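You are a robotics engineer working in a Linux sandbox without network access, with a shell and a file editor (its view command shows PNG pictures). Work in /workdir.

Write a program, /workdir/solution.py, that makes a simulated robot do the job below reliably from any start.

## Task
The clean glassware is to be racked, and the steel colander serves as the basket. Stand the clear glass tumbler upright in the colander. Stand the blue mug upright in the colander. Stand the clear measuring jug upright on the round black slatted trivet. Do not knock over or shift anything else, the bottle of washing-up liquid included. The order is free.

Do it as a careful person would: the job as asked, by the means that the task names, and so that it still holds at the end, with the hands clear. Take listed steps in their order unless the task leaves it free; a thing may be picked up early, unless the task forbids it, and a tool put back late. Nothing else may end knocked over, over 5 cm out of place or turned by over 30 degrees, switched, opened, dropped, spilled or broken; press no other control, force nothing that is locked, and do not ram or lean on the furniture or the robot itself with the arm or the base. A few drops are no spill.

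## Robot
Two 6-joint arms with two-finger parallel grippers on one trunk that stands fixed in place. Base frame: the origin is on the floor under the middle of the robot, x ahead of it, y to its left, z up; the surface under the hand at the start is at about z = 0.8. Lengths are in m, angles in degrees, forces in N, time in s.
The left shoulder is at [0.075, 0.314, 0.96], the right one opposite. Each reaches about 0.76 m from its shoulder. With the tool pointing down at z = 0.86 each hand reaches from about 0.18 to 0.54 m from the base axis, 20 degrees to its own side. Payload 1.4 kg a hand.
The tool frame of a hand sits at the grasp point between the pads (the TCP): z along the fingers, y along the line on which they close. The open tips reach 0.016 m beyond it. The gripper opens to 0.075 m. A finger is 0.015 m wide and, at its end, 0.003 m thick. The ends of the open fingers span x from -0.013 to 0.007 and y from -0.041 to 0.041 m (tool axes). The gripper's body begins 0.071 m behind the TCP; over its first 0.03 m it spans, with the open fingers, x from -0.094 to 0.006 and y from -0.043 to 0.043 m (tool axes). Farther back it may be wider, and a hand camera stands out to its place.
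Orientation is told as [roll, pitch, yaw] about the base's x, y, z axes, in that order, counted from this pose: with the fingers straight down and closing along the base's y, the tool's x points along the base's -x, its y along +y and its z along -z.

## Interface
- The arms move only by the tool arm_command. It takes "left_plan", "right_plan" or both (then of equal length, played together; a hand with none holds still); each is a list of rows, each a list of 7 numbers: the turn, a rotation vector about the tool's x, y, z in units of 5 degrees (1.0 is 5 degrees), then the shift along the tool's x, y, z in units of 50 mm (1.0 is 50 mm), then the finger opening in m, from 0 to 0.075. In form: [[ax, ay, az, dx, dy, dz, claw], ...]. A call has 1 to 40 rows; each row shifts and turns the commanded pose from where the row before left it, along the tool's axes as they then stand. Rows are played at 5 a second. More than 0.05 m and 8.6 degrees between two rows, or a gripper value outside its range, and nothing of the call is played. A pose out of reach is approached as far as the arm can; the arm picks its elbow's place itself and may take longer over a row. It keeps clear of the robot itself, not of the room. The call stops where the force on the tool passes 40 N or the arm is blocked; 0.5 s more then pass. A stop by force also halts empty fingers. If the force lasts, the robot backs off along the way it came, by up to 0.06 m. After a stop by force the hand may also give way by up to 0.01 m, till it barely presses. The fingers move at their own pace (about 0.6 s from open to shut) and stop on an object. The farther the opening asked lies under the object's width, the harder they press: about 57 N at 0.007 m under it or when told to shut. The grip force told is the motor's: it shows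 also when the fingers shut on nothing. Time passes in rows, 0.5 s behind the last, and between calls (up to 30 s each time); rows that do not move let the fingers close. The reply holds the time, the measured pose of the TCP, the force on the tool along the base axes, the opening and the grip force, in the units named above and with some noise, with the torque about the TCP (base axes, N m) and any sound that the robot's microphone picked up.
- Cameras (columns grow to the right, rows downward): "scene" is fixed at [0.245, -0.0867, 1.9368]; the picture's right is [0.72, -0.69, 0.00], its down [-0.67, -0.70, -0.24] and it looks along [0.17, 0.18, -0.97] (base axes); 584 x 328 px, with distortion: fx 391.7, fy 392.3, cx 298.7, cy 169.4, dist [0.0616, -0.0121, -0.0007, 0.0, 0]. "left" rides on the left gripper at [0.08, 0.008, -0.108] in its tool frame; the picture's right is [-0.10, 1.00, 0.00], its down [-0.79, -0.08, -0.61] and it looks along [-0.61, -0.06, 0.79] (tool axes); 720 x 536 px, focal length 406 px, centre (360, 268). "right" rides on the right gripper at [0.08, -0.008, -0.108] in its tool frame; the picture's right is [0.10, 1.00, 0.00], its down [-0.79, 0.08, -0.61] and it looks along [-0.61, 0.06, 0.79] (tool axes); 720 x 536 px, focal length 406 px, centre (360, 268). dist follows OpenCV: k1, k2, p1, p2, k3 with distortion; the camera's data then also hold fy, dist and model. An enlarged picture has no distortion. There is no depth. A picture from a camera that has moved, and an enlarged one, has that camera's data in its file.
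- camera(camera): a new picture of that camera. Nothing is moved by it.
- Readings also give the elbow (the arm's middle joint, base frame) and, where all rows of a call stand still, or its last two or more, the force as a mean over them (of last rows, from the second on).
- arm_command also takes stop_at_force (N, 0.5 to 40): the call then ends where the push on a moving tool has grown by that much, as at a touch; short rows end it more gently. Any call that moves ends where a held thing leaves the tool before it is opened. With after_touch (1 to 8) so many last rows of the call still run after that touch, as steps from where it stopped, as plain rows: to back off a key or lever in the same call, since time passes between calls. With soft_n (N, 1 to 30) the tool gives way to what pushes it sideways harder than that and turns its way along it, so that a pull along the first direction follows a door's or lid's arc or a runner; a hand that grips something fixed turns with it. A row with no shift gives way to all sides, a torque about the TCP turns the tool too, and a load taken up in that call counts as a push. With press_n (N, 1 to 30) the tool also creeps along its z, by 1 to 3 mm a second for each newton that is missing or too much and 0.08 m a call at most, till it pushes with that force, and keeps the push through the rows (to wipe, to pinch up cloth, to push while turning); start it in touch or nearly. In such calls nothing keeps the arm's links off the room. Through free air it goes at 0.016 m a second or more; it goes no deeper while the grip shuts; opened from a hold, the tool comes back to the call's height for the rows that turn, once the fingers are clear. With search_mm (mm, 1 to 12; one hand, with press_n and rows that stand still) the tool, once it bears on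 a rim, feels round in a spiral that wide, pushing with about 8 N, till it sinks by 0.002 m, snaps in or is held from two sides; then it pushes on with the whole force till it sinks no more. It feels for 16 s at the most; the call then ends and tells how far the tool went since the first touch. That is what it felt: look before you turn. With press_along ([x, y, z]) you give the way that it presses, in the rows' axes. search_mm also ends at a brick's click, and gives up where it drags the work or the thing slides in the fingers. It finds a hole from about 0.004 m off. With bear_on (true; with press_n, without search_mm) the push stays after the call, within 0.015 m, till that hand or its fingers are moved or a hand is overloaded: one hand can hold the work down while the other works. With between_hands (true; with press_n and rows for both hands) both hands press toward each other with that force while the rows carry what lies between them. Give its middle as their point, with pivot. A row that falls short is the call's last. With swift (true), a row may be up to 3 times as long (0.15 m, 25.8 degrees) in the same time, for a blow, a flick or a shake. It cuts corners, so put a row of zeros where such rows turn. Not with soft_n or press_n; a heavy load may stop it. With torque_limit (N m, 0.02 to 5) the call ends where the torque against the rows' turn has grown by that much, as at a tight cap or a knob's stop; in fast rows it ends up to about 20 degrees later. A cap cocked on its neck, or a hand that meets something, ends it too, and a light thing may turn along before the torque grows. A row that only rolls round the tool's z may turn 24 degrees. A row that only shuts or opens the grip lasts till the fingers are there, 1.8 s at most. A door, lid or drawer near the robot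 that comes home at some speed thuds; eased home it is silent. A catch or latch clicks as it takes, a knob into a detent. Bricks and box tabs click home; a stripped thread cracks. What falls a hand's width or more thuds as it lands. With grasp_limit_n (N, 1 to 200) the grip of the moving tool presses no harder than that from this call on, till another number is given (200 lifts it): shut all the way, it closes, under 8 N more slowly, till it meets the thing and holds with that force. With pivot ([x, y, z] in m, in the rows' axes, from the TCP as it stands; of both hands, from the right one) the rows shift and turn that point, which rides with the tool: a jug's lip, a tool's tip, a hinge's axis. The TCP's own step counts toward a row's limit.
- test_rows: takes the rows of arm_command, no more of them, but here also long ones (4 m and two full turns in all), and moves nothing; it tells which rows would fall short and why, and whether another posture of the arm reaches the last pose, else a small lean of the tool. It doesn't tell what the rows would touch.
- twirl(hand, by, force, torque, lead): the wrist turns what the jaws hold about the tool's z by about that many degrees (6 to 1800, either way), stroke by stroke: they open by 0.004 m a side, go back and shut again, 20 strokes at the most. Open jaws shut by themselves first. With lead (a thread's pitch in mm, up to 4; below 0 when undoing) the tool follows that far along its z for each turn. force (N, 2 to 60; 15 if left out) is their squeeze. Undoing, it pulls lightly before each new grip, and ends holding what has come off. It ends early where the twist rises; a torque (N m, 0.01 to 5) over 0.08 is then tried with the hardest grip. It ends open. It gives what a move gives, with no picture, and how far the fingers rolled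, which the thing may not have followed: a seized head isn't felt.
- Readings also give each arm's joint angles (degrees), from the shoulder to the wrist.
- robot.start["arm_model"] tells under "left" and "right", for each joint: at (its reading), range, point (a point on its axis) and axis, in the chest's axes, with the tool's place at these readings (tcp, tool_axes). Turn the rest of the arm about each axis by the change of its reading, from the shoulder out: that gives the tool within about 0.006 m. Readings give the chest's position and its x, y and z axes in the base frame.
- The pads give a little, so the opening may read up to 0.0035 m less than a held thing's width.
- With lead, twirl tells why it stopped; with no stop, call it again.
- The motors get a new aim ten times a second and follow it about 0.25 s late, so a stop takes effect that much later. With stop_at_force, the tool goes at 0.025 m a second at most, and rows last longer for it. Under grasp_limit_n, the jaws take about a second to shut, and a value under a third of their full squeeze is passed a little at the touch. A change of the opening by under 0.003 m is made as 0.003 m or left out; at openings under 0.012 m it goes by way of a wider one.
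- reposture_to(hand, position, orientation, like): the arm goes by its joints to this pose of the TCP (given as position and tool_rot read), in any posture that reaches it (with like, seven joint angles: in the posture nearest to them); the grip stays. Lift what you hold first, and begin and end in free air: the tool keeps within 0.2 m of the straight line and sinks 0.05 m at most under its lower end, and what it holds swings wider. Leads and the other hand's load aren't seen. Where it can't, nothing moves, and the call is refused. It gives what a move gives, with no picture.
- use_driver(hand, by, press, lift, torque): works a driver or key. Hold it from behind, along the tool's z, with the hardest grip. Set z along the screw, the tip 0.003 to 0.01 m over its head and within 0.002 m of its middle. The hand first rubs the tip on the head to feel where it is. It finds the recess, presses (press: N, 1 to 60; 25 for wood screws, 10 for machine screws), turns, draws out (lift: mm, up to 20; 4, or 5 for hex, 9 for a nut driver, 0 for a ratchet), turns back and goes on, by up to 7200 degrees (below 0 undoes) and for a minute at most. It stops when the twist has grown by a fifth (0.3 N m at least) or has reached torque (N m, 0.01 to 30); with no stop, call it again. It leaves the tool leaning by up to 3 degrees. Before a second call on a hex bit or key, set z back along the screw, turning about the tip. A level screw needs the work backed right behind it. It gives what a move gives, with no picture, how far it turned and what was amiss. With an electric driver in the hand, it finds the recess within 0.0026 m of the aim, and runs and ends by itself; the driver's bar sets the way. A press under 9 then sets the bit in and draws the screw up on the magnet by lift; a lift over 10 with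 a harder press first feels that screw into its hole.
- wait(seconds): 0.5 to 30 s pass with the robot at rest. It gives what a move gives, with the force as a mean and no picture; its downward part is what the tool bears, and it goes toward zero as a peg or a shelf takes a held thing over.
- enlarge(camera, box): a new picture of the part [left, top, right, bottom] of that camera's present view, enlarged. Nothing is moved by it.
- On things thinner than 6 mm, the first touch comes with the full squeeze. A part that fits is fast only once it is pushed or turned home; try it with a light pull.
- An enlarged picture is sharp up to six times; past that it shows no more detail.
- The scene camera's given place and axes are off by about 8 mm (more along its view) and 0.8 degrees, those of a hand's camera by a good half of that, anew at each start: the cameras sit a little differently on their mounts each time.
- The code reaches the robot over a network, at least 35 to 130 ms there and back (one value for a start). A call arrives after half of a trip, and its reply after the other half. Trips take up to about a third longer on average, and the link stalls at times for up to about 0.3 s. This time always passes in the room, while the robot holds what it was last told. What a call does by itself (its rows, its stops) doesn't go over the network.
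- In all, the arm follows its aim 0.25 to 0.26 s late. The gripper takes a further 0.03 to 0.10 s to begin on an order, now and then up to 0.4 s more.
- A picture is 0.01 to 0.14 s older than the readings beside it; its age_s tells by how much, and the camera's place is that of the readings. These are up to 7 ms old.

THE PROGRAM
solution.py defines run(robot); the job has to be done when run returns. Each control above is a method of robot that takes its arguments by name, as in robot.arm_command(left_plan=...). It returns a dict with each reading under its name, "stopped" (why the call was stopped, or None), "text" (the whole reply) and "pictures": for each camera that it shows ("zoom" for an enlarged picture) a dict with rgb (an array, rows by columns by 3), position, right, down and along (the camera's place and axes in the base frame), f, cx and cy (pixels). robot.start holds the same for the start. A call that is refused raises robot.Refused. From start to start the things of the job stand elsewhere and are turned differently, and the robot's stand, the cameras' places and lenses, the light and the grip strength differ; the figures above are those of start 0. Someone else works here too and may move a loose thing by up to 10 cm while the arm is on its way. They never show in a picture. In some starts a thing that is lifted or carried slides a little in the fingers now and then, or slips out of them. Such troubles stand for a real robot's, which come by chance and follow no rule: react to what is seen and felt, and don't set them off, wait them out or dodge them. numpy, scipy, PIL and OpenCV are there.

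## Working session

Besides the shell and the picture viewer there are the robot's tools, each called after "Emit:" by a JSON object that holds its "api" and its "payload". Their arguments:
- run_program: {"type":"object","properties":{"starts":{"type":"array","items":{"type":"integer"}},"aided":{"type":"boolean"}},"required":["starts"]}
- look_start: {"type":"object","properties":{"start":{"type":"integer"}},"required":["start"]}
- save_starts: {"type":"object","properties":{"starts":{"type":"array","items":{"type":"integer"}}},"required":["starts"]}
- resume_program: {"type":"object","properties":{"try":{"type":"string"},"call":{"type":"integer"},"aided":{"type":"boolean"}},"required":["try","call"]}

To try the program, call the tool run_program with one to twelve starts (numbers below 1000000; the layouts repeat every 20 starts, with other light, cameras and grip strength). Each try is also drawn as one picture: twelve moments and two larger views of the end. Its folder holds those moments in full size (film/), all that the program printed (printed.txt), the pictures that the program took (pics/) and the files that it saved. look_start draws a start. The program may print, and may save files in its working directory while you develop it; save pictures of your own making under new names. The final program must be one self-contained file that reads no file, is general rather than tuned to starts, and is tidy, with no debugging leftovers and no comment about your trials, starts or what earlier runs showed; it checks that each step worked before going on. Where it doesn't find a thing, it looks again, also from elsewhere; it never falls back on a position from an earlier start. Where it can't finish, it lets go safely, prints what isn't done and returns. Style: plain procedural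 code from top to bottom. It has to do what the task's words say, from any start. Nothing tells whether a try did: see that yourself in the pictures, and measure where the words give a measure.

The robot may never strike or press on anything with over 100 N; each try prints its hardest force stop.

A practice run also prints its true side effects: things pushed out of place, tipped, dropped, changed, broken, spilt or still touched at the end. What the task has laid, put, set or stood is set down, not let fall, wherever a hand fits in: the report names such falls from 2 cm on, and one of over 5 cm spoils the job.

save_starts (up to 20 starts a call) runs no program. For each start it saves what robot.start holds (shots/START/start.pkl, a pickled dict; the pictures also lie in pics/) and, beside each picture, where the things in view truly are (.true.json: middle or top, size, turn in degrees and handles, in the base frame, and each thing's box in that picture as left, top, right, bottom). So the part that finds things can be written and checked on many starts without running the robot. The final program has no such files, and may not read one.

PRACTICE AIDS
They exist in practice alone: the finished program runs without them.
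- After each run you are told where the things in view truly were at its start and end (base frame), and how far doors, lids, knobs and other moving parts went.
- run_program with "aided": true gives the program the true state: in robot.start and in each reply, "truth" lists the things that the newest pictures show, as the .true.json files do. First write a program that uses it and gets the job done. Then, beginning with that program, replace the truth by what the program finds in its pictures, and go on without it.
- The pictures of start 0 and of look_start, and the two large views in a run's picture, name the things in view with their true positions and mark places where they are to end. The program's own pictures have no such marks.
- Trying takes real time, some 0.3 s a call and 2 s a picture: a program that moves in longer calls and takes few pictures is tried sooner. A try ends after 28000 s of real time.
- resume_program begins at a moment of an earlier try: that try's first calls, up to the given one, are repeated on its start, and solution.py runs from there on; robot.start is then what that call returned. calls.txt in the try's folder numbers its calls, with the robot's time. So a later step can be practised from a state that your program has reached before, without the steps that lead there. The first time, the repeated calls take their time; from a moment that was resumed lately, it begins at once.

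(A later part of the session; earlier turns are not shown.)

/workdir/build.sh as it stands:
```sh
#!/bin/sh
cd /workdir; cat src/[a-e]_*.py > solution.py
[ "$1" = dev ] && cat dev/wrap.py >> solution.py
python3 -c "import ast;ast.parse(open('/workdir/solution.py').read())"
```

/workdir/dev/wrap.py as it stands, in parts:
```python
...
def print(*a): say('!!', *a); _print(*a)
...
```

Emit:
{"api": "run_program", "payload": {"starts": [201,202,203,204,205,206,207,208,209,211,212,218], "aided": false}}

```text
start 201: the program ran to its end; ended at 242 s after 169 calls; force stops 0; side effects: none; picture: runs/045_start201/film.png
truly, at the start (base frame, m): tumbler middle [0.425, 0.37, 0.846], turned 112.0 degrees; colander middle [0.404, 0.14, 0.862], turned -2.0 degrees; mug middle [0.3, 0.445, 0.847], turned 107.0 degrees; measuring jug middle [0.392, -0.195, 0.872], turned -58.0 degrees; trivet middle [0.684, -0.025, 0.809], turned 1.0 degrees; washing-up liquid middle [0.728, 0.157, 0.912], turned -178.0 degrees; cup of peas middle [0.58, -0.19, 0.838], turned -90.0 degrees; cup of sweetcorn middle [0.705, -0.235, 0.838], turned -90.0 degrees; top counter unit drawer middle [0.51, 0.655, 0.684], slid to 0.0 (shut 0.0, open 0.475); right burner knob middle [0.589, 0.482, 0.851], turned to 0.0 degrees (shut 0.0, open 160.0); left burner knob middle [0.589, 0.85, 0.851], turned to 0.0 degrees (shut 0.0, open 160.0); pot lid middle [0.915, -0.18, 0.824], turned -90.0 degrees; second counter unit drawer middle [0.51, 0.655, 0.562], slid to 0.0 (shut 0.0, open 0.475)
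truly, at the end (base frame, m): tumbler middle [0.396, 0.187, 0.894], turned 73.0 degrees; colander middle [0.404, 0.14, 0.862], turned -2.0 degrees; mug middle [0.429, 0.12, 0.871], turned 21.0 degrees; measuring jug middle [0.673, -0.024, 0.89], turned -154.0 degrees; trivet middle [0.684, -0.025, 0.809], turned 1.0 degrees; washing-up liquid middle [0.728, 0.157, 0.912], turned -178.0 degrees
truly, parts that move: top counter unit drawer slides from 0 (shut) to 475 (open) mm: 0 at the start, 0 to 0 on the way, 0 at the end; right burner knob turns from 0 (shut) to 160 (open) degrees: 0 at the start, 0 to 0 on the way, 0 at the end; left burner knob turns from 0 (shut) to 160 (open) degrees: 0 at the start, 0 to 0 on the way, 0 at the end; second counter unit drawer slides from 0 (shut) to 475 (open) mm: 0 at the start, 0 to 0 on the way, 0 at the end; dial turns from 0 (shut) to 355 (open) degrees: 0 at the start, 0 to 0 on the way, 0 at the end

start 202: the program ran to its end; ended at 252 s after 172 calls; force stops 0; side effects: none; picture: runs/045_start202/film.png
truly, at the start (base frame, m): tumbler middle [0.468, 0.367, 0.846], turned 149.0 degrees; colander middle [0.5, 0.0, 0.862], turned -90.0 degrees; mug middle [0.478, 0.231, 0.847], turned 84.0 degrees; measuring jug middle [0.462, -0.268, 0.872], turned 89.0 degrees; trivet middle [0.72, -0.13, 0.809], turned -90.0 degrees; washing-up liquid middle [0.888, 0.032, 0.912], turned 56.0 degrees; top counter unit drawer middle [0.56, 0.555, 0.684], slid to 0.0 (shut 0.0, open 0.475); cup of peas middle [0.63, -0.29, 0.838], turned -90.0 degrees; right burner knob middle [0.639, 0.382, 0.851], turned to 0.0 degrees (shut 0.0, open 160.0); left burner knob middle [0.639, 0.75, 0.851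], turned to 0.0 degrees (shut 0.0, open 160.0); second counter unit drawer middle [0.56, 0.555, 0.562], slid to 0.0 (shut 0.0, open 0.475)
truly, at the end (base frame, m): tumbler middle [0.485, 0.042, 0.891], turned 102.0 degrees; colander middle [0.5, 0.0, 0.862], turned -90.0 degrees; mug middle [0.527, -0.029, 0.871], turned -4.0 degrees; measuring jug middle [0.714, -0.133, 0.89], turned -163.0 degrees; trivet middle [0.72, -0.13, 0.809], turned -90.0 degrees; washing-up liquid middle [0.888, 0.032, 0.912], turned 56.0 degrees
truly, parts that move: top counter unit drawer slides from 0 (shut) to 475 (open) mm: 0 at the start, 0 to 0 on the way, 0 at the end; right burner knob turns from 0 (shut) to 160 (open) degrees: 0 at the start, 0 to 0 on the way, 0 at the end; left burner knob turns from 0 (shut) to 160 (open) degrees: 0 at the start, 0 to 0 on the way, 0 at the end; second counter unit drawer slides from 0 (shut) to 475 (open) mm: 0 at the start, 0 to 0 on the way, 0 at the end; dial turns from 0 (shut) to 355 (open) degrees: 0 at the start, 0 to 0 on the way, 0 at the end

start 203: the program ran to its end; ended at 272 s after 181 calls; force stops 0; side effects: none; picture: runs/045_start203/film.png
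truly, at the start (base frame, m): tumbler middle [0.526, 0.263, 0.846], turned 116.0 degrees; colander middle [0.452, -0.033, 0.862], turned -4.0 degrees; mug middle [0.374, 0.289, 0.847], turned -161.0 degrees; measuring jug middle [0.429, -0.3, 0.872], turned -78.0 degrees; trivet middle [0.754, -0.093, 0.809], turned -92.0 degrees; washing-up liquid middle [0.827, 0.048, 0.912], turned -166.0 degrees; cup of peas middle [0.63, -0.29, 0.838], turned -90.0 degrees; cup of sweetcorn middle [0.755, -0.335, 0.838], turned -90.0 degrees; right burner knob middle [0.639, 0.382, 0.851], turned to 0.0 degrees (shut 0.0, open 160.0); top counter unit drawer middle [0.56, 0.555, 0.684], slid to 0.0 (shut 0.0, open 0.475)
truly, at the end (base frame, m): tumbler middle [0.464, 0.014, 0.894], turned 71.0 degrees; colander middle [0.452, -0.033, 0.862], turned -4.0 degrees; mug middle [0.423, -0.05, 0.871], turned 157.0 degrees; measuring jug middle [0.745, -0.094, 0.89], turned -159.0 degrees; trivet middle [0.754, -0.093, 0.809], turned -92.0 degrees; washing-up liquid middle [0.827, 0.048, 0.912], turned -166.0 degrees
truly, parts that move: right burner knob turns from 0 (shut) to 160 (open) degrees: 0 at the start, 0 to 0 on the way, 0 at the end; top counter unit drawer slides from 0 (shut) to 475 (open) mm: 0 at the start, 0 to 0 on the way, 0 at the end; dial turns from 0 (shut) to 355 (open) degrees: 0 at the start, 0 to 0 on the way, 0 at the end; second counter unit drawer slides from 0 (shut) to 475 (open) mm: 0 at the start, 0 to 0 on the way, 0 at the end
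Setback: the jug has been moved

start 204: the program ran to its end; ended at 247 s after 169 calls; force stops 0; side effects: none; picture: runs/045_start204/film.png
truly, at the start (base frame, m): tumbler middle [0.459, 0.442, 0.846], turned -178.0 degrees; colander middle [0.55, 0.1, 0.862], turned -90.0 degrees; mug middle [0.417, 0.322, 0.847], turned 21.0 degrees; measuring jug middle [0.479, -0.206, 0.872], turned 108.0 degrees; trivet middle [0.77, -0.03, 0.809], turned -90.0 degrees; washing-up liquid middle [0.791, 0.124, 0.912], turned 160.0 degrees; cup of peas middle [0.68, -0.19, 0.838], turned -90.0 degrees; top counter unit drawer middle [0.61, 0.655, 0.684], slid to 0.0 (shut 0.0, open 0.475)
truly, at the end (base frame, m): tumbler middle [0.543, 0.146, 0.894], turned 167.0 degrees; colander middle [0.55, 0.1, 0.862], turned -90.0 degrees; mug middle [0.572, 0.074, 0.871], turned 5.0 degrees; measuring jug middle [0.756, -0.04, 0.89], turned -156.0 degrees; trivet middle [0.77, -0.03, 0.809], turned -90.0 degrees; washing-up liquid middle [0.791, 0.124, 0.912], turned 160.0 degrees
truly, parts that move: top counter unit drawer slides from 0 (shut) to 475 (open) mm: 0 at the start, 0 to 0 on the way, 0 at the end; dial turns from 0 (shut) to 355 (open) degrees: 0 at the start, 0 to 0 on the way, 0 at the end; right burner knob turns from 0 (shut) to 160 (open) degrees: 0 at the start, 0 to 0 on the way, 0 at the end; second counter unit drawer slides from 0 (shut) to 475 (open) mm: 0 at the start, 0 to 0 on the way, 0 at the end

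start 205: the program ran to its end; ended at 230 s after 170 calls; force stops 0; side effects: none; picture: runs/045_start205/film.png
truly, at the start (base frame, m): tumbler middle [0.521, 0.272, 0.846], turned 168.0 degrees; colander middle [0.486, 0.048, 0.862], turned 171.0 degrees; mug middle [0.412, 0.432, 0.847], turned 152.0 degrees; measuring jug middle [0.48, -0.272, 0.872], turned -65.0 degrees; trivet middle [0.77, -0.08, 0.809], turned -90.0 degrees; washing-up liquid middle [0.932, 0.057, 0.912], turned 107.0 degrees; top counter unit drawer middle [0.61, 0.605, 0.684], slid to 0.0 (shut 0.0, open 0.475); cup of peas middle [0.68, -0.24, 0.838], turned -90.0 degrees; right burner knob middle [0.689, 0.432, 0.851], turned to 0.0 degrees (shut 0.0, open 160.0); second counter unit drawer middle [0.61, 0.605, 0.562], slid to 0.0 (shut 0.0, open 0.475)
truly, at the end (base frame, m): tumbler middle [0.507, 0.091, 0.895], turned 130.0 degrees; colander middle [0.486, 0.048, 0.862], turned 171.0 degrees; mug middle [0.455, 0.038, 0.871], turned 140.0 degrees; measuring jug middle [0.757, -0.085, 0.89], turned -161.0 degrees; trivet middle [0.77, -0.08, 0.809], turned -90.0 degrees; washing-up liquid middle [0.932, 0.057, 0.912], turned 107.0 degrees
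truly, parts that move: top counter unit drawer slides from 0 (shut) to 475 (open) mm: 0 at the start, 0 to 0 on the way, 0 at the end; right burner knob turns from 0 (shut) to 160 (open) degrees: 0 at the start, 0 to 0 on the way, 0 at the end; second counter unit drawer slides from 0 (shut) to 475 (open) mm: 0 at the start, 0 to 0 on the way, 0 at the end; dial turns from 0 (shut) to 355 (open) degrees: 0 at the start, 0 to 0 on the way, 0 at the end; left burner knob turns from 0 (shut) to 160 (open) degrees: 0 at the start, 0 to 0 on the way, 0 at the end

start 206: the program ran to its end; ended at 245 s after 187 calls; force stops 0; side effects: none; picture: runs/045_start206/film.png
truly, at the start (base frame, m): tumbler middle [0.611, 0.256, 0.846], turned -135.0 degrees; colander middle [0.486, 0.033, 0.862], turned 2.0 degrees; mug middle [0.413, 0.262, 0.847], turned -22.0 degrees; measuring jug middle [0.519, -0.273, 0.872], turned 112.0 degrees; trivet middle [0.751, -0.13, 0.809], turned -177.0 degrees; washing-up liquid middle [0.807, 0.046, 0.912], turned 19.0 degrees; cup of peas middle [0.68, -0.29, 0.838], turned -90.0 degrees; right burner knob middle [0.689, 0.382, 0.851], turned to 0.0 degrees (shut 0.0, open 160.0); top counter unit drawer middle [0.61, 0.555, 0.684], slid to 0.0 (shut 0.0, open 0.475)
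truly, at the end (base frame, m): tumbler middle [0.508, 0.073, 0.892], turned -178.0 degrees; colander middle [0.486, 0.033, 0.862], turned 2.0 degrees; mug middle [0.481, -0.005, 0.871], turned -54.0 degrees; measuring jug middle [0.748, -0.135, 0.89], turned -165.0 degrees; trivet middle [0.751, -0.13, 0.809], turned -177.0 degrees; washing-up liquid middle [0.807, 0.046, 0.912], turned 19.0 degrees
truly, parts that move: right burner knob turns from 0 (shut) to 160 (open) degrees: 0 at the start, 0 to 0 on the way, 0 at the end; top counter unit drawer slides from 0 (shut) to 475 (open) mm: 0 at the start, 0 to 0 on the way, 0 at the end; dial turns from 0 (shut) to 355 (open) degrees: 0 at the start, 0 to 0 on the way, 0 at the end
Setback: the jug has been moved

start 207: the program ran to its end; ended at 212 s after 159 calls; force stops 0; side effects: none; picture: runs/045_start207/film.png
truly, at the start (base frame, m): tumbler middle [0.511, 0.447, 0.846], turned 116.0 degrees; colander middle [0.5, 0.1, 0.862], turned -90.0 degrees; mug middle [0.352, 0.395, 0.847], turned -105.0 degrees; measuring jug middle [0.457, -0.158, 0.872], turned 166.0 degrees; trivet middle [0.72, -0.03, 0.809], turned -90.0 degrees; washing-up liquid middle [0.874, 0.139, 0.912], turned -166.0 degrees; cup of peas middle [0.63, -0.19, 0.838], turned -90.0 degrees; top counter unit drawer middle [0.56, 0.655, 0.684], slid to 0.0 (shut 0.0, open 0.475); cup of sweetcorn middle [0.755, -0.235, 0.838], turned -90.0 degrees; right burner knob middle [0.639, 0.482, 0.851], turned to 0.0 degrees (shut 0.0, open 160.0); second counter unit drawer middle [0.56, 0.655, 0.562], slid to 0.0 (shut 0.0, open 0.475)
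truly, at the end (base frame, m): tumbler middle [0.483, 0.144, 0.893], turned 73.0 degrees; colander middle [0.5, 0.1, 0.862], turned -90.0 degrees; mug middle [0.494, 0.061, 0.87], turned -136.0 degrees; measuring jug middle [0.721, -0.028, 0.89], turned -156.0 degrees; trivet middle [0.72, -0.03, 0.809], turned -90.0 degrees; washing-up liquid middle [0.874, 0.139, 0.912], turned -166.0 degrees
truly, parts that move: top counter unit drawer slides from 0 (shut) to 475 (open) mm: 0 at the start, 0 to 0 on the way, 0 at the end; right burner knob turns from 0 (shut) to 160 (open) degrees: 0 at the start, 0 to 0 on the way, 0 at the end; second counter unit drawer slides from 0 (shut) to 475 (open) mm: 0 at the start, 0 to 0 on the way, 0 at the end; dial turns from 0 (shut) to 355 (open) degrees: 0 at the start, 0 to 0 on the way, 0 at the end; left burner knob turns from 0 (shut) to 160 (open) degrees: 0 at the start, 0 to 0 on the way, 0 at the end
Setback: the jug has been moved

start 208: the program ran to its end; ended at 396 s after 256 calls; force stops 0; side effects: none; picture: runs/045_start208/film.png
truly, at the start (base frame, m): tumbler middle [0.562, 0.305, 0.846], turned -68.0 degrees; colander middle [0.5, 0.05, 0.862], turned -90.0 degrees; mug middle [0.409, 0.312, 0.847], turned 81.0 degrees; measuring jug middle [0.457, -0.27, 0.872], turned -44.0 degrees; trivet middle [0.72, -0.08, 0.809], turned -90.0 degrees; washing-up liquid middle [0.772, 0.073, 0.912], turned 163.0 degrees; cup of peas middle [0.63, -0.24, 0.838], turned -90.0 degrees; right burner knob middle [0.639, 0.432, 0.851], turned to 0.0 degrees (shut 0.0, open 160.0); cup of sweetcorn middle [0.755, -0.285, 0.838], turned -90.0 degrees; top counter unit drawer middle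 [0.56, 0.605, 0.684], slid to 0.0 (shut 0.0, open 0.475)
truly, at the end (base frame, m): tumbler middle [0.499, 0.097, 0.893], turned 116.0 degrees; colander middle [0.5, 0.05, 0.862], turned -90.0 degrees; mug middle [0.516, 0.031, 0.871], turned 28.0 degrees; measuring jug middle [0.721, -0.077, 0.89], turned -163.0 degrees; trivet middle [0.72, -0.08, 0.809], turned -90.0 degrees; washing-up liquid middle [0.772, 0.073, 0.912], turned 163.0 degrees
truly, parts that move: right burner knob turns from 0 (shut) to 160 (open) degrees: 0 at the start, 0 to 0 on the way, 0 at the end; top counter unit drawer slides from 0 (shut) to 475 (open) mm: 0 at the start, 0 to 0 on the way, 0 at the end; dial turns from 0 (shut) to 355 (open) degrees: 0 at the start, 0 to 0 on the way, 0 at the end; second counter unit drawer slides from 0 (shut) to 475 (open) mm: 0 at the start, 0 to 0 on the way, 0 at the end; left burner knob turns from 0 (shut) to 160 (open) degrees: 0 at the start, 0 to 0 on the way, 0 at the end; third counter unit drawer slides from 0 (shut) to 475 (open) mm: 0 at the start, 0 to 0 on the way, 0 at the end
Setback: stopped in row 12 (left hand): the held thing left the tool; the commanded pose is now the measured one
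Setback: stopped in row 14 (left hand): the held thing left the tool; the commanded pose is now the measured one

start 209: the program ran to its end; ended at 251 s after 176 calls; force stops 0; side effects: none; picture: runs/045_start209/film.png
truly, at the start (base frame, m): tumbler middle [0.472, 0.282, 0.846], turned -98.0 degrees; colander middle [0.5, 0.05, 0.862], turned -90.0 degrees; mug middle [0.45, 0.411, 0.847], turned 65.0 degrees; measuring jug middle [0.416, -0.221, 0.872], turned -30.0 degrees; trivet middle [0.725, -0.058, 0.809], turned -93.0 degrees; washing-up liquid middle [0.817, 0.107, 0.912], turned 107.0 degrees; cup of peas middle [0.63, -0.24, 0.838], turned -90.0 degrees; top counter unit drawer middle [0.56, 0.605, 0.684], slid to 0.0 (shut 0.0, open 0.475); right burner knob middle [0.639, 0.432, 0.851], turned to 0.0 degrees (shut 0.0, open 160.0); cup of sweetcorn middle [0.755, -0.285, 0.838], turned -90.0 degrees; left burner knob middle [0.639, 0.8, 0.851], turned to 0.0 degrees (shut 0.0, open 160.0); second counter unit drawer middle [0.56, 0.605, 0.562], slid to 0.0 (shut 0.0, open 0.475)
truly, at the end (base frame, m): tumbler middle [0.487, 0.096, 0.894], turned -117.0 degrees; colander middle [0.498, 0.049, 0.862], turned -93.0 degrees; mug middle [0.524, 0.021, 0.87], turned -6.0 degrees; measuring jug middle [0.709, -0.055, 0.89], turned -148.0 degrees; trivet middle [0.725, -0.058, 0.809], turned -93.0 degrees; washing-up liquid middle [0.817, 0.107, 0.912], turned 107.0 degrees
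truly, parts that move: top counter unit drawer slides from 0 (shut) to 475 (open) mm: 0 at the start, 0 to 0 on the way, 0 at the end; right burner knob turns from 0 (shut) to 160 (open) degrees: 0 at the start, 0 to 0 on the way, 0 at the end; left burner knob turns from 0 (shut) to 160 (open) degrees: 0 at the start, 0 to 0 on the way, 0 at the end; second counter unit drawer slides from 0 (shut) to 475 (open) mm: 0 at the start, 0 to 0 on the way, 0 at the end; dial turns from 0 (shut) to 355 (open) degrees: 0 at the start, 0 to 0 on the way, 0 at the end

start 211: the program ran to its end; ended at 253 s after 185 calls; force stops 0; side effects: none; picture: runs/045_start211/film.png
truly, at the start (base frame, m): tumbler middle [0.577, 0.397, 0.846], turned 160.0 degrees; colander middle [0.52, 0.183, 0.862], turned -178.0 degrees; mug middle [0.439, 0.465, 0.847], turned 51.0 degrees; measuring jug middle [0.44, -0.17, 0.872], turned 40.0 degrees; trivet middle [0.786, -0.029, 0.809], turned 84.0 degrees; washing-up liquid middle [0.762, 0.132, 0.912], turned 29.0 degrees; cup of peas middle [0.68, -0.19, 0.838], turned -90.0 degrees; top counter unit drawer middle [0.61, 0.655, 0.684], slid to 0.0 (shut 0.0, open 0.475)
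truly, at the end (base frame, m): tumbler middle [0.503, 0.227, 0.893], turned 123.0 degrees; colander middle [0.52, 0.183, 0.862], turned -178.0 degrees; mug middle [0.547, 0.164, 0.871], turned 20.0 degrees; measuring jug middle [0.774, -0.031, 0.89], turned -158.0 degrees; trivet middle [0.786, -0.029, 0.809], turned 84.0 degrees; washing-up liquid middle [0.762, 0.132, 0.912], turned 29.0 degrees
truly, parts that move: top counter unit drawer slides from 0 (shut) to 475 (open) mm: 0 at the start, 0 to 0 on the way, 0 at the end; dial turns from 0 (shut) to 355 (open) degrees: 0 at the start, 0 to 0 on the way, 0 at the end; right burner knob turns from 0 (shut) to 160 (open) degrees: 0 at the start, 0 to 0 on the way, 0 at the end; second counter unit drawer slides from 0 (shut) to 475 (open) mm: 0 at the start, 0 to 0 on the way, 0 at the end; left burner knob turns from 0 (shut) to 160 (open) degrees: 0 at the start, 0 to 0 on the way, 0 at the end
Setback: stopped in row 7 (left hand): the held thing left the tool; the commanded pose is now the measured one

start 212: the program ran to its end; ended at 378 s after 218 calls; force stops 0; side effects: none; picture: runs/045_start212/film.png
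truly, at the start (base frame, m): tumbler middle [0.511, 0.269, 0.846], turned -118.0 degrees; colander middle [0.451, -0.037, 0.862], turned -94.0 degrees; mug middle [0.372, 0.306, 0.847], turned -25.0 degrees; measuring jug middle [0.469, -0.3, 0.872], turned 90.0 degrees; trivet middle [0.72, -0.13, 0.809], turned -90.0 degrees; washing-up liquid middle [0.684, 0.043, 0.912], turned -162.0 degrees; top counter unit drawer middle [0.56, 0.555, 0.684], slid to 0.0 (shut 0.0, open 0.475); cup of peas middle [0.63, -0.29, 0.838], turned -90.0 degrees; right burner knob middle [0.639, 0.382, 0.851], turned to 0.0 degrees (shut 0.0, open 160.0); left burner knob middle [0.639, 0.75, 0.851], turned to 0.0 degrees (shut 0.0, open 160.0); second counter unit drawer middle [0.56, 0.555, 0.562], slid to 0.0 (shut 0.0, open 0.475)
truly, at the end (base frame, m): tumbler middle [0.472, 0.004, 0.893], turned 171.0 degrees; colander middle [0.451, -0.037, 0.862], turned -94.0 degrees; mug middle [0.441, -0.075, 0.871], turned -63.0 degrees; measuring jug middle [0.725, -0.128, 0.89], turned -162.0 degrees; trivet middle [0.72, -0.13, 0.809], turned -90.0 degrees; washing-up liquid middle [0.684, 0.043, 0.912], turned -162.0 degrees
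truly, parts that move: top counter unit drawer slides from 0 (shut) to 475 (open) mm: 0 at the start, 0 to 0 on the way, 0 at the end; right burner knob turns from 0 (shut) to 160 (open) degrees: 0 at the start, 0 to 0 on the way, 0 at the end; left burner knob turns from 0 (shut) to 160 (open) degrees: 0 at the start, 0 to 0 on the way, 0 at the end; second counter unit drawer slides from 0 (shut) to 475 (open) mm: 0 at the start, 0 to 0 on the way, 0 at the end; dial turns from 0 (shut) to 355 (open) degrees: 0 at the start, 0 to 0 on the way, 0 at the end
Setback: the tumbler came down on something too high

start 218: the program ran to its end; ended at 324 s after 220 calls; force stops 0; side effects: none; picture: runs/045_start218/film.png
truly, at the start (base frame, m): tumbler middle [0.528, 0.341, 0.846], turned 117.0 degrees; colander middle [0.486, -0.033, 0.862], turned 179.0 degrees; mug middle [0.495, 0.177, 0.847], turned 89.0 degrees; measuring jug middle [0.458, -0.284, 0.872], turned -29.0 degrees; trivet middle [0.753, -0.105, 0.809], turned 0.0 degrees; washing-up liquid middle [0.732, 0.037, 0.912], turned -23.0 degrees; cup of peas middle [0.68, -0.29, 0.838], turned -90.0 degrees; top counter unit drawer middle [0.61, 0.555, 0.684], slid to 0.0 (shut 0.0, open 0.475); right burner knob middle [0.689, 0.382, 0.851], turned to 0.0 degrees (shut 0.0, open 160.0); left burner knob middle [0.689, 0.75, 0.851], turned to 0.0 degrees (shut 0.0, open 160.0); second counter unit drawer middle [0.61, 0.555, 0.562], slid to 0.0 (shut 0.0, open 0.475); cup of sweetcorn middle [0.805, -0.335, 0.838], turned -90.0 degrees
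truly, at the end (base frame, m): tumbler middle [0.509, 0.008, 0.893], turned 75.0 degrees; colander middle [0.486, -0.033, 0.862], turned 179.0 degrees; mug middle [0.461, -0.041, 0.872], turned 124.0 degrees; measuring jug middle [0.744, -0.106, 0.89], turned -157.0 degrees; trivet middle [0.753, -0.105, 0.809], turned 0.0 degrees; washing-up liquid middle [0.732, 0.037, 0.912], turned -23.0 degrees
truly, parts that move: top counter unit drawer slides from 0 (shut) to 475 (open) mm: 0 at the start, 0 to 0 on the way, 0 at the end; right burner knob turns from 0 (shut) to 160 (open) degrees: 0 at the start, 0 to 0 on the way, 0 at the end; left burner knob turns from 0 (shut) to 160 (open) degrees: 0 at the start, 0 to 0 on the way, 0 at the end; second counter unit drawer slides from 0 (shut) to 475 (open) mm: 0 at the start, 0 to 0 on the way, 0 at the end; dial turns from 0 (shut) to 355 (open) degrees: 0 at the start, 0 to 0 on the way, 0 at the end
Setback: stopped in row 8 (left hand): the held thing left the tool; the commanded pose is now the measured one
```

```bash
cd /workdir && python3 - <<'E'
import cv2,numpy as np,glob
ims=[]
for d in sorted(glob.glob('runs/045_*')):
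    fs=sorted(glob.glob(d+'/pics/*_left.png'))
    if len(fs)<2: continue
    im=cv2.imread(fs[-1])[0:400,110:610]; im=cv2.resize(im,(375,300)); im=(255*(im/255.)**0.8).astype(np.uint8)
    cv2.putText(im,d[-3:]+' '+fs[-1][-12:-9],(5,25),0,.8,(0,255,255),2); ims.append(im)
while len(ims)%4: ims.append(ims[0]*0)
cv2.imwrite('/tmp/f.png',np.vstack([np.hstack(ims[i:i+4]) for i in range(0,len(ims),4)]))
cv2.imwrite('/tmp/g.png',np.vstack([cv2.imread(f'runs/045_start{n}/film.png')[:600] for n in (208,212)]))
E
```

```text
(no output)
```

View /tmp/f.png

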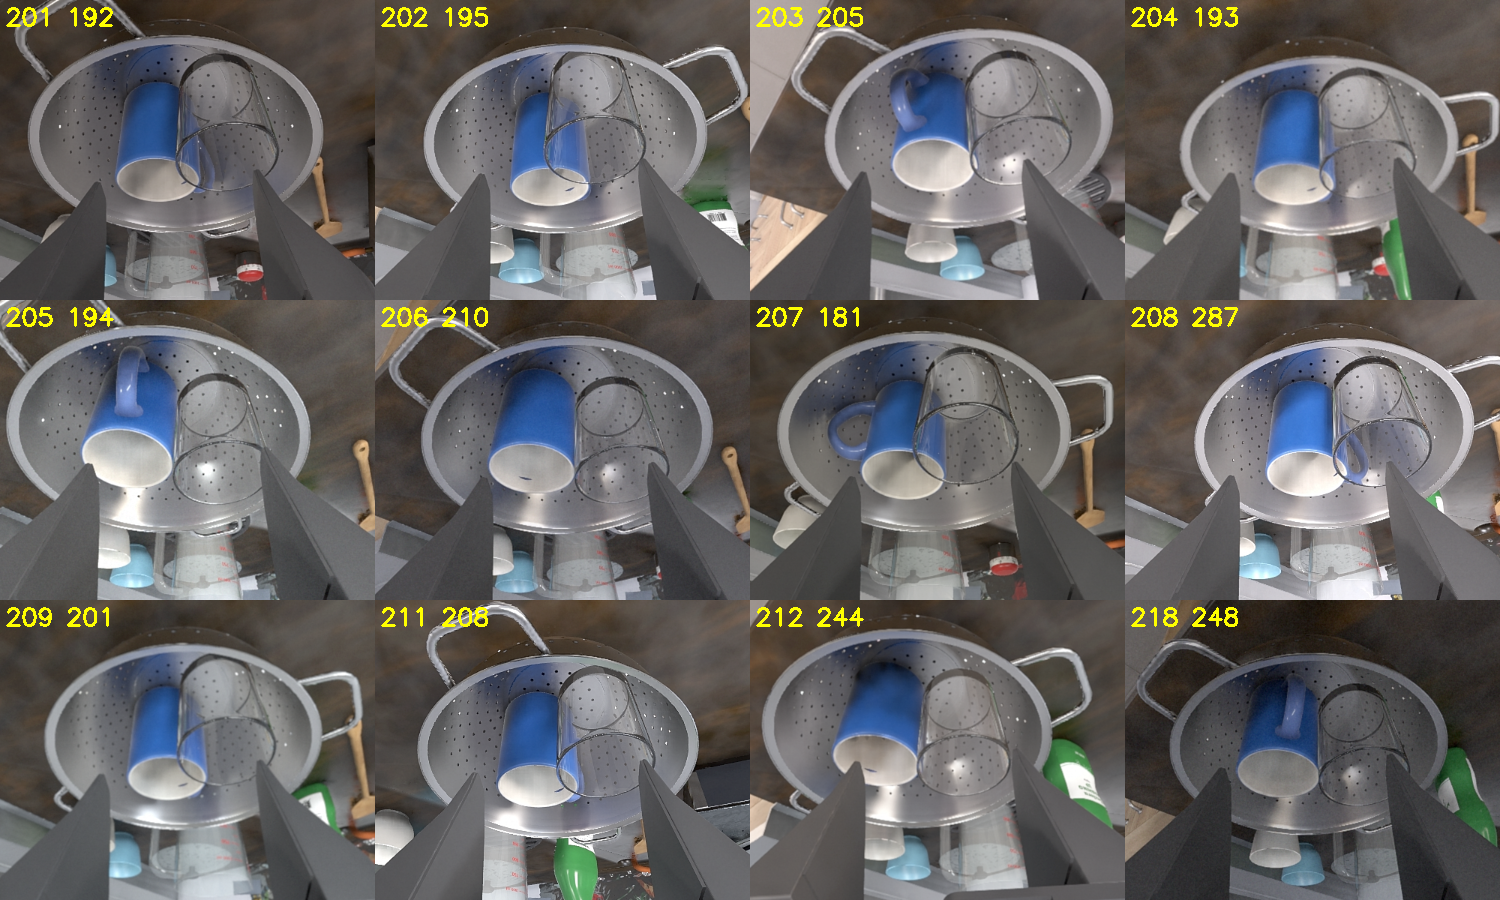

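View /tmp/g.png

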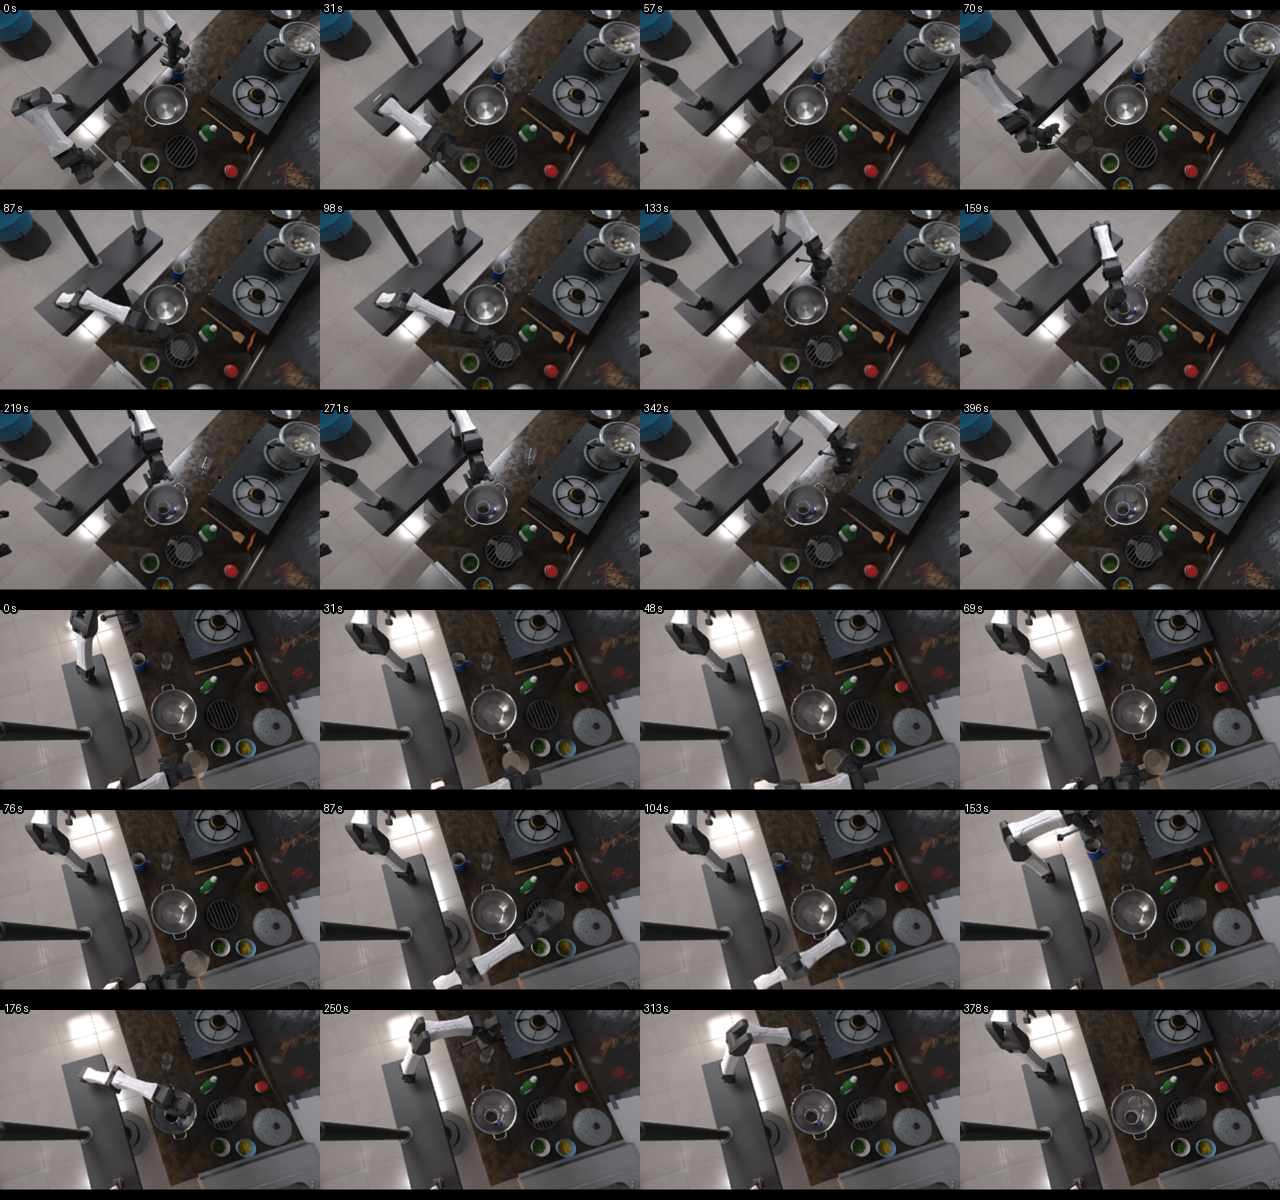

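```bash
cd /workdir && cat > solution.py <<'E'
def run(robot):
    for t in robot.camera(camera="scene").get("truth", []):
        if t['name'] in ('mug', 'tumbler', 'measuring jug'): print(t['name'], 'tilt', t['tilt'], t['foot_top_z'])
E
```

```text
(no output)
```

Emit:
{"api": "resume_program", "payload": {"try": "044_start174", "call": 307, "aided": true}}

```text
start 174: the program ran to its end; ended at 481 s after 1 calls; force stops 0; side effects: none; picture: runs/046_start174/film.png
truly, at the start (base frame, m): tumbler middle [0.549, 0.273, 0.846], turned -49.0 degrees; colander middle [0.5, 0.05, 0.862], turned -90.0 degrees; mug middle [0.378, 0.305, 0.847], turned 131.0 degrees; measuring jug middle [0.447, -0.204, 0.872], turned 3.0 degrees; trivet middle [0.72, -0.08, 0.809], turned -90.0 degrees; washing-up liquid middle [0.831, 0.102, 0.912], turned -76.0 degrees; cup of peas middle [0.63, -0.24, 0.838], turned -90.0 degrees; cup of sweetcorn middle [0.755, -0.285, 0.838], turned -90.0 degrees; right burner knob middle [0.639, 0.432, 0.851], turned to 0.0 degrees (shut 0.0, open 160.0); top counter unit drawer middle [0.56, 0.605, 0.684], slid to 0.0 (shut 0.0, open 0.475)
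truly, at the end (base frame, m): tumbler middle [0.509, 0.024, 0.87], turned -84.0 degrees; colander middle [0.5, 0.05, 0.862], turned -90.0 degrees; mug middle [0.502, 0.096, 0.894], turned 2.0 degrees; measuring jug middle [0.71, -0.081, 0.89], turned -162.0 degrees; trivet middle [0.72, -0.08, 0.809], turned -90.0 degrees; washing-up liquid middle [0.831, 0.102, 0.912], turned -76.0 degrees
truly, parts that move: right burner knob turns from 0 (shut) to 160 (open) degrees: 0 at the start, 0 to 0 on the way, 0 at the end; top counter unit drawer slides from 0 (shut) to 475 (open) mm: 0 at the start, 0 to 0 on the way, 0 at the end; dial turns from 0 (shut) to 355 (open) degrees: 0 at the start, 0 to 0 on the way, 0 at the end; second counter unit drawer slides from 0 (shut) to 475 (open) mm: 0 at the start, 0 to 0 on the way, 0 at the end; left burner knob turns from 0 (shut) to 160 (open) degrees: 0 at the start, 0 to 0 on the way, 0 at the end; third counter unit drawer slides from 0 (shut) to 475 (open) mm: 0 at the start, 0 to 0 on the way, 0 at the end
tumbler tilt 3 [0.821, 0.918]
mug tilt 1 [0.846, 0.943]
measuring jug tilt 0 [0.818, 0.963]
```

Emit:
{"api": "resume_program", "payload": {"try": "045_start208", "call": 256, "aided": true}}

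```text
start 208: the program ran to its end; ended at 396 s after 1 calls; force stops 0; side effects: none; picture: runs/047_start208/film.png
truly, at the start (base frame, m): tumbler middle [0.562, 0.305, 0.846], turned -68.0 degrees; colander middle [0.5, 0.05, 0.862], turned -90.0 degrees; mug middle [0.409, 0.312, 0.847], turned 81.0 degrees; measuring jug middle [0.457, -0.27, 0.872], turned -44.0 degrees; trivet middle [0.72, -0.08, 0.809], turned -90.0 degrees; washing-up liquid middle [0.772, 0.073, 0.912], turned 163.0 degrees; cup of peas middle [0.63, -0.24, 0.838], turned -90.0 degrees; right burner knob middle [0.639, 0.432, 0.851], turned to 0.0 degrees (shut 0.0, open 160.0); cup of sweetcorn middle [0.755, -0.285, 0.838], turned -90.0 degrees; top counter unit drawer middle [0.56, 0.605, 0.684], slid to 0.0 (shut 0.0, open 0.475)
truly, at the end (base frame, m): tumbler middle [0.499, 0.097, 0.893], turned 116.0 degrees; colander middle [0.5, 0.05, 0.862], turned -90.0 degrees; mug middle [0.516, 0.031, 0.871], turned 28.0 degrees; measuring jug middle [0.721, -0.077, 0.89], turned -163.0 degrees; trivet middle [0.72, -0.08, 0.809], turned -90.0 degrees; washing-up liquid middle [0.772, 0.073, 0.912], turned 163.0 degrees
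truly, parts that move: right burner knob turns from 0 (shut) to 160 (open) degrees: 0 at the start, 0 to 0 on the way, 0 at the end; top counter unit drawer slides from 0 (shut) to 475 (open) mm: 0 at the start, 0 to 0 on the way, 0 at the end; dial turns from 0 (shut) to 355 (open) degrees: 0 at the start, 0 to 0 on the way, 0 at the end; second counter unit drawer slides from 0 (shut) to 475 (open) mm: 0 at the start, 0 to 0 on the way, 0 at the end; left burner knob turns from 0 (shut) to 160 (open) degrees: 0 at the start, 0 to 0 on the way, 0 at the end; third counter unit drawer slides from 0 (shut) to 475 (open) mm: 0 at the start, 0 to 0 on the way, 0 at the end
tumbler tilt 2 [0.845, 0.941]
mug tilt 3 [0.821, 0.922]
measuring jug tilt 0 [0.818, 0.963]
```

Emit:
{"api": "resume_program", "payload": {"try": "045_start212", "call": 218, "aided": true}}

```text
start 212: the program ran to its end; ended at 379 s after 1 calls; force stops 0; side effects: none; picture: runs/048_start212/film.png
truly, at the start (base frame, m): tumbler middle [0.511, 0.269, 0.846], turned -118.0 degrees; colander middle [0.451, -0.037, 0.862], turned -94.0 degrees; mug middle [0.372, 0.306, 0.847], turned -25.0 degrees; measuring jug middle [0.469, -0.3, 0.872], turned 90.0 degrees; trivet middle [0.72, -0.13, 0.809], turned -90.0 degrees; washing-up liquid middle [0.684, 0.043, 0.912], turned -162.0 degrees; top counter unit drawer middle [0.56, 0.555, 0.684], slid to 0.0 (shut 0.0, open 0.475); cup of peas middle [0.63, -0.29, 0.838], turned -90.0 degrees; right burner knob middle [0.639, 0.382, 0.851], turned to 0.0 degrees (shut 0.0, open 160.0); left burner knob middle [0.639, 0.75, 0.851], turned to 0.0 degrees (shut 0.0, open 160.0); second counter unit drawer middle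 [0.56, 0.555, 0.562], slid to 0.0 (shut 0.0, open 0.475)
truly, at the end (base frame, m): tumbler middle [0.472, 0.004, 0.893], turned 171.0 degrees; colander middle [0.451, -0.037, 0.862], turned -94.0 degrees; mug middle [0.441, -0.075, 0.871], turned -63.0 degrees; measuring jug middle [0.725, -0.128, 0.89], turned -162.0 degrees; trivet middle [0.72, -0.13, 0.809], turned -90.0 degrees; washing-up liquid middle [0.684, 0.043, 0.912], turned -162.0 degrees
truly, parts that move: top counter unit drawer slides from 0 (shut) to 475 (open) mm: 0 at the start, 0 to 0 on the way, 0 at the end; right burner knob turns from 0 (shut) to 160 (open) degrees: 0 at the start, 0 to 0 on the way, 0 at the end; left burner knob turns from 0 (shut) to 160 (open) degrees: 0 at the start, 0 to 0 on the way, 0 at the end; second counter unit drawer slides from 0 (shut) to 475 (open) mm: 0 at the start, 0 to 0 on the way, 0 at the end; dial turns from 0 (shut) to 355 (open) degrees: 0 at the start, 0 to 0 on the way, 0 at the end
tumbler tilt 1 [0.846, 0.94]
mug tilt 5 [0.818, 0.924]
measuring jug tilt 0 [0.818, 0.963]
```

```bash
cd /workdir && ./build.sh && cmp solution.py runs/045_start201/solution.py && echo restored
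```

```text
restored
```

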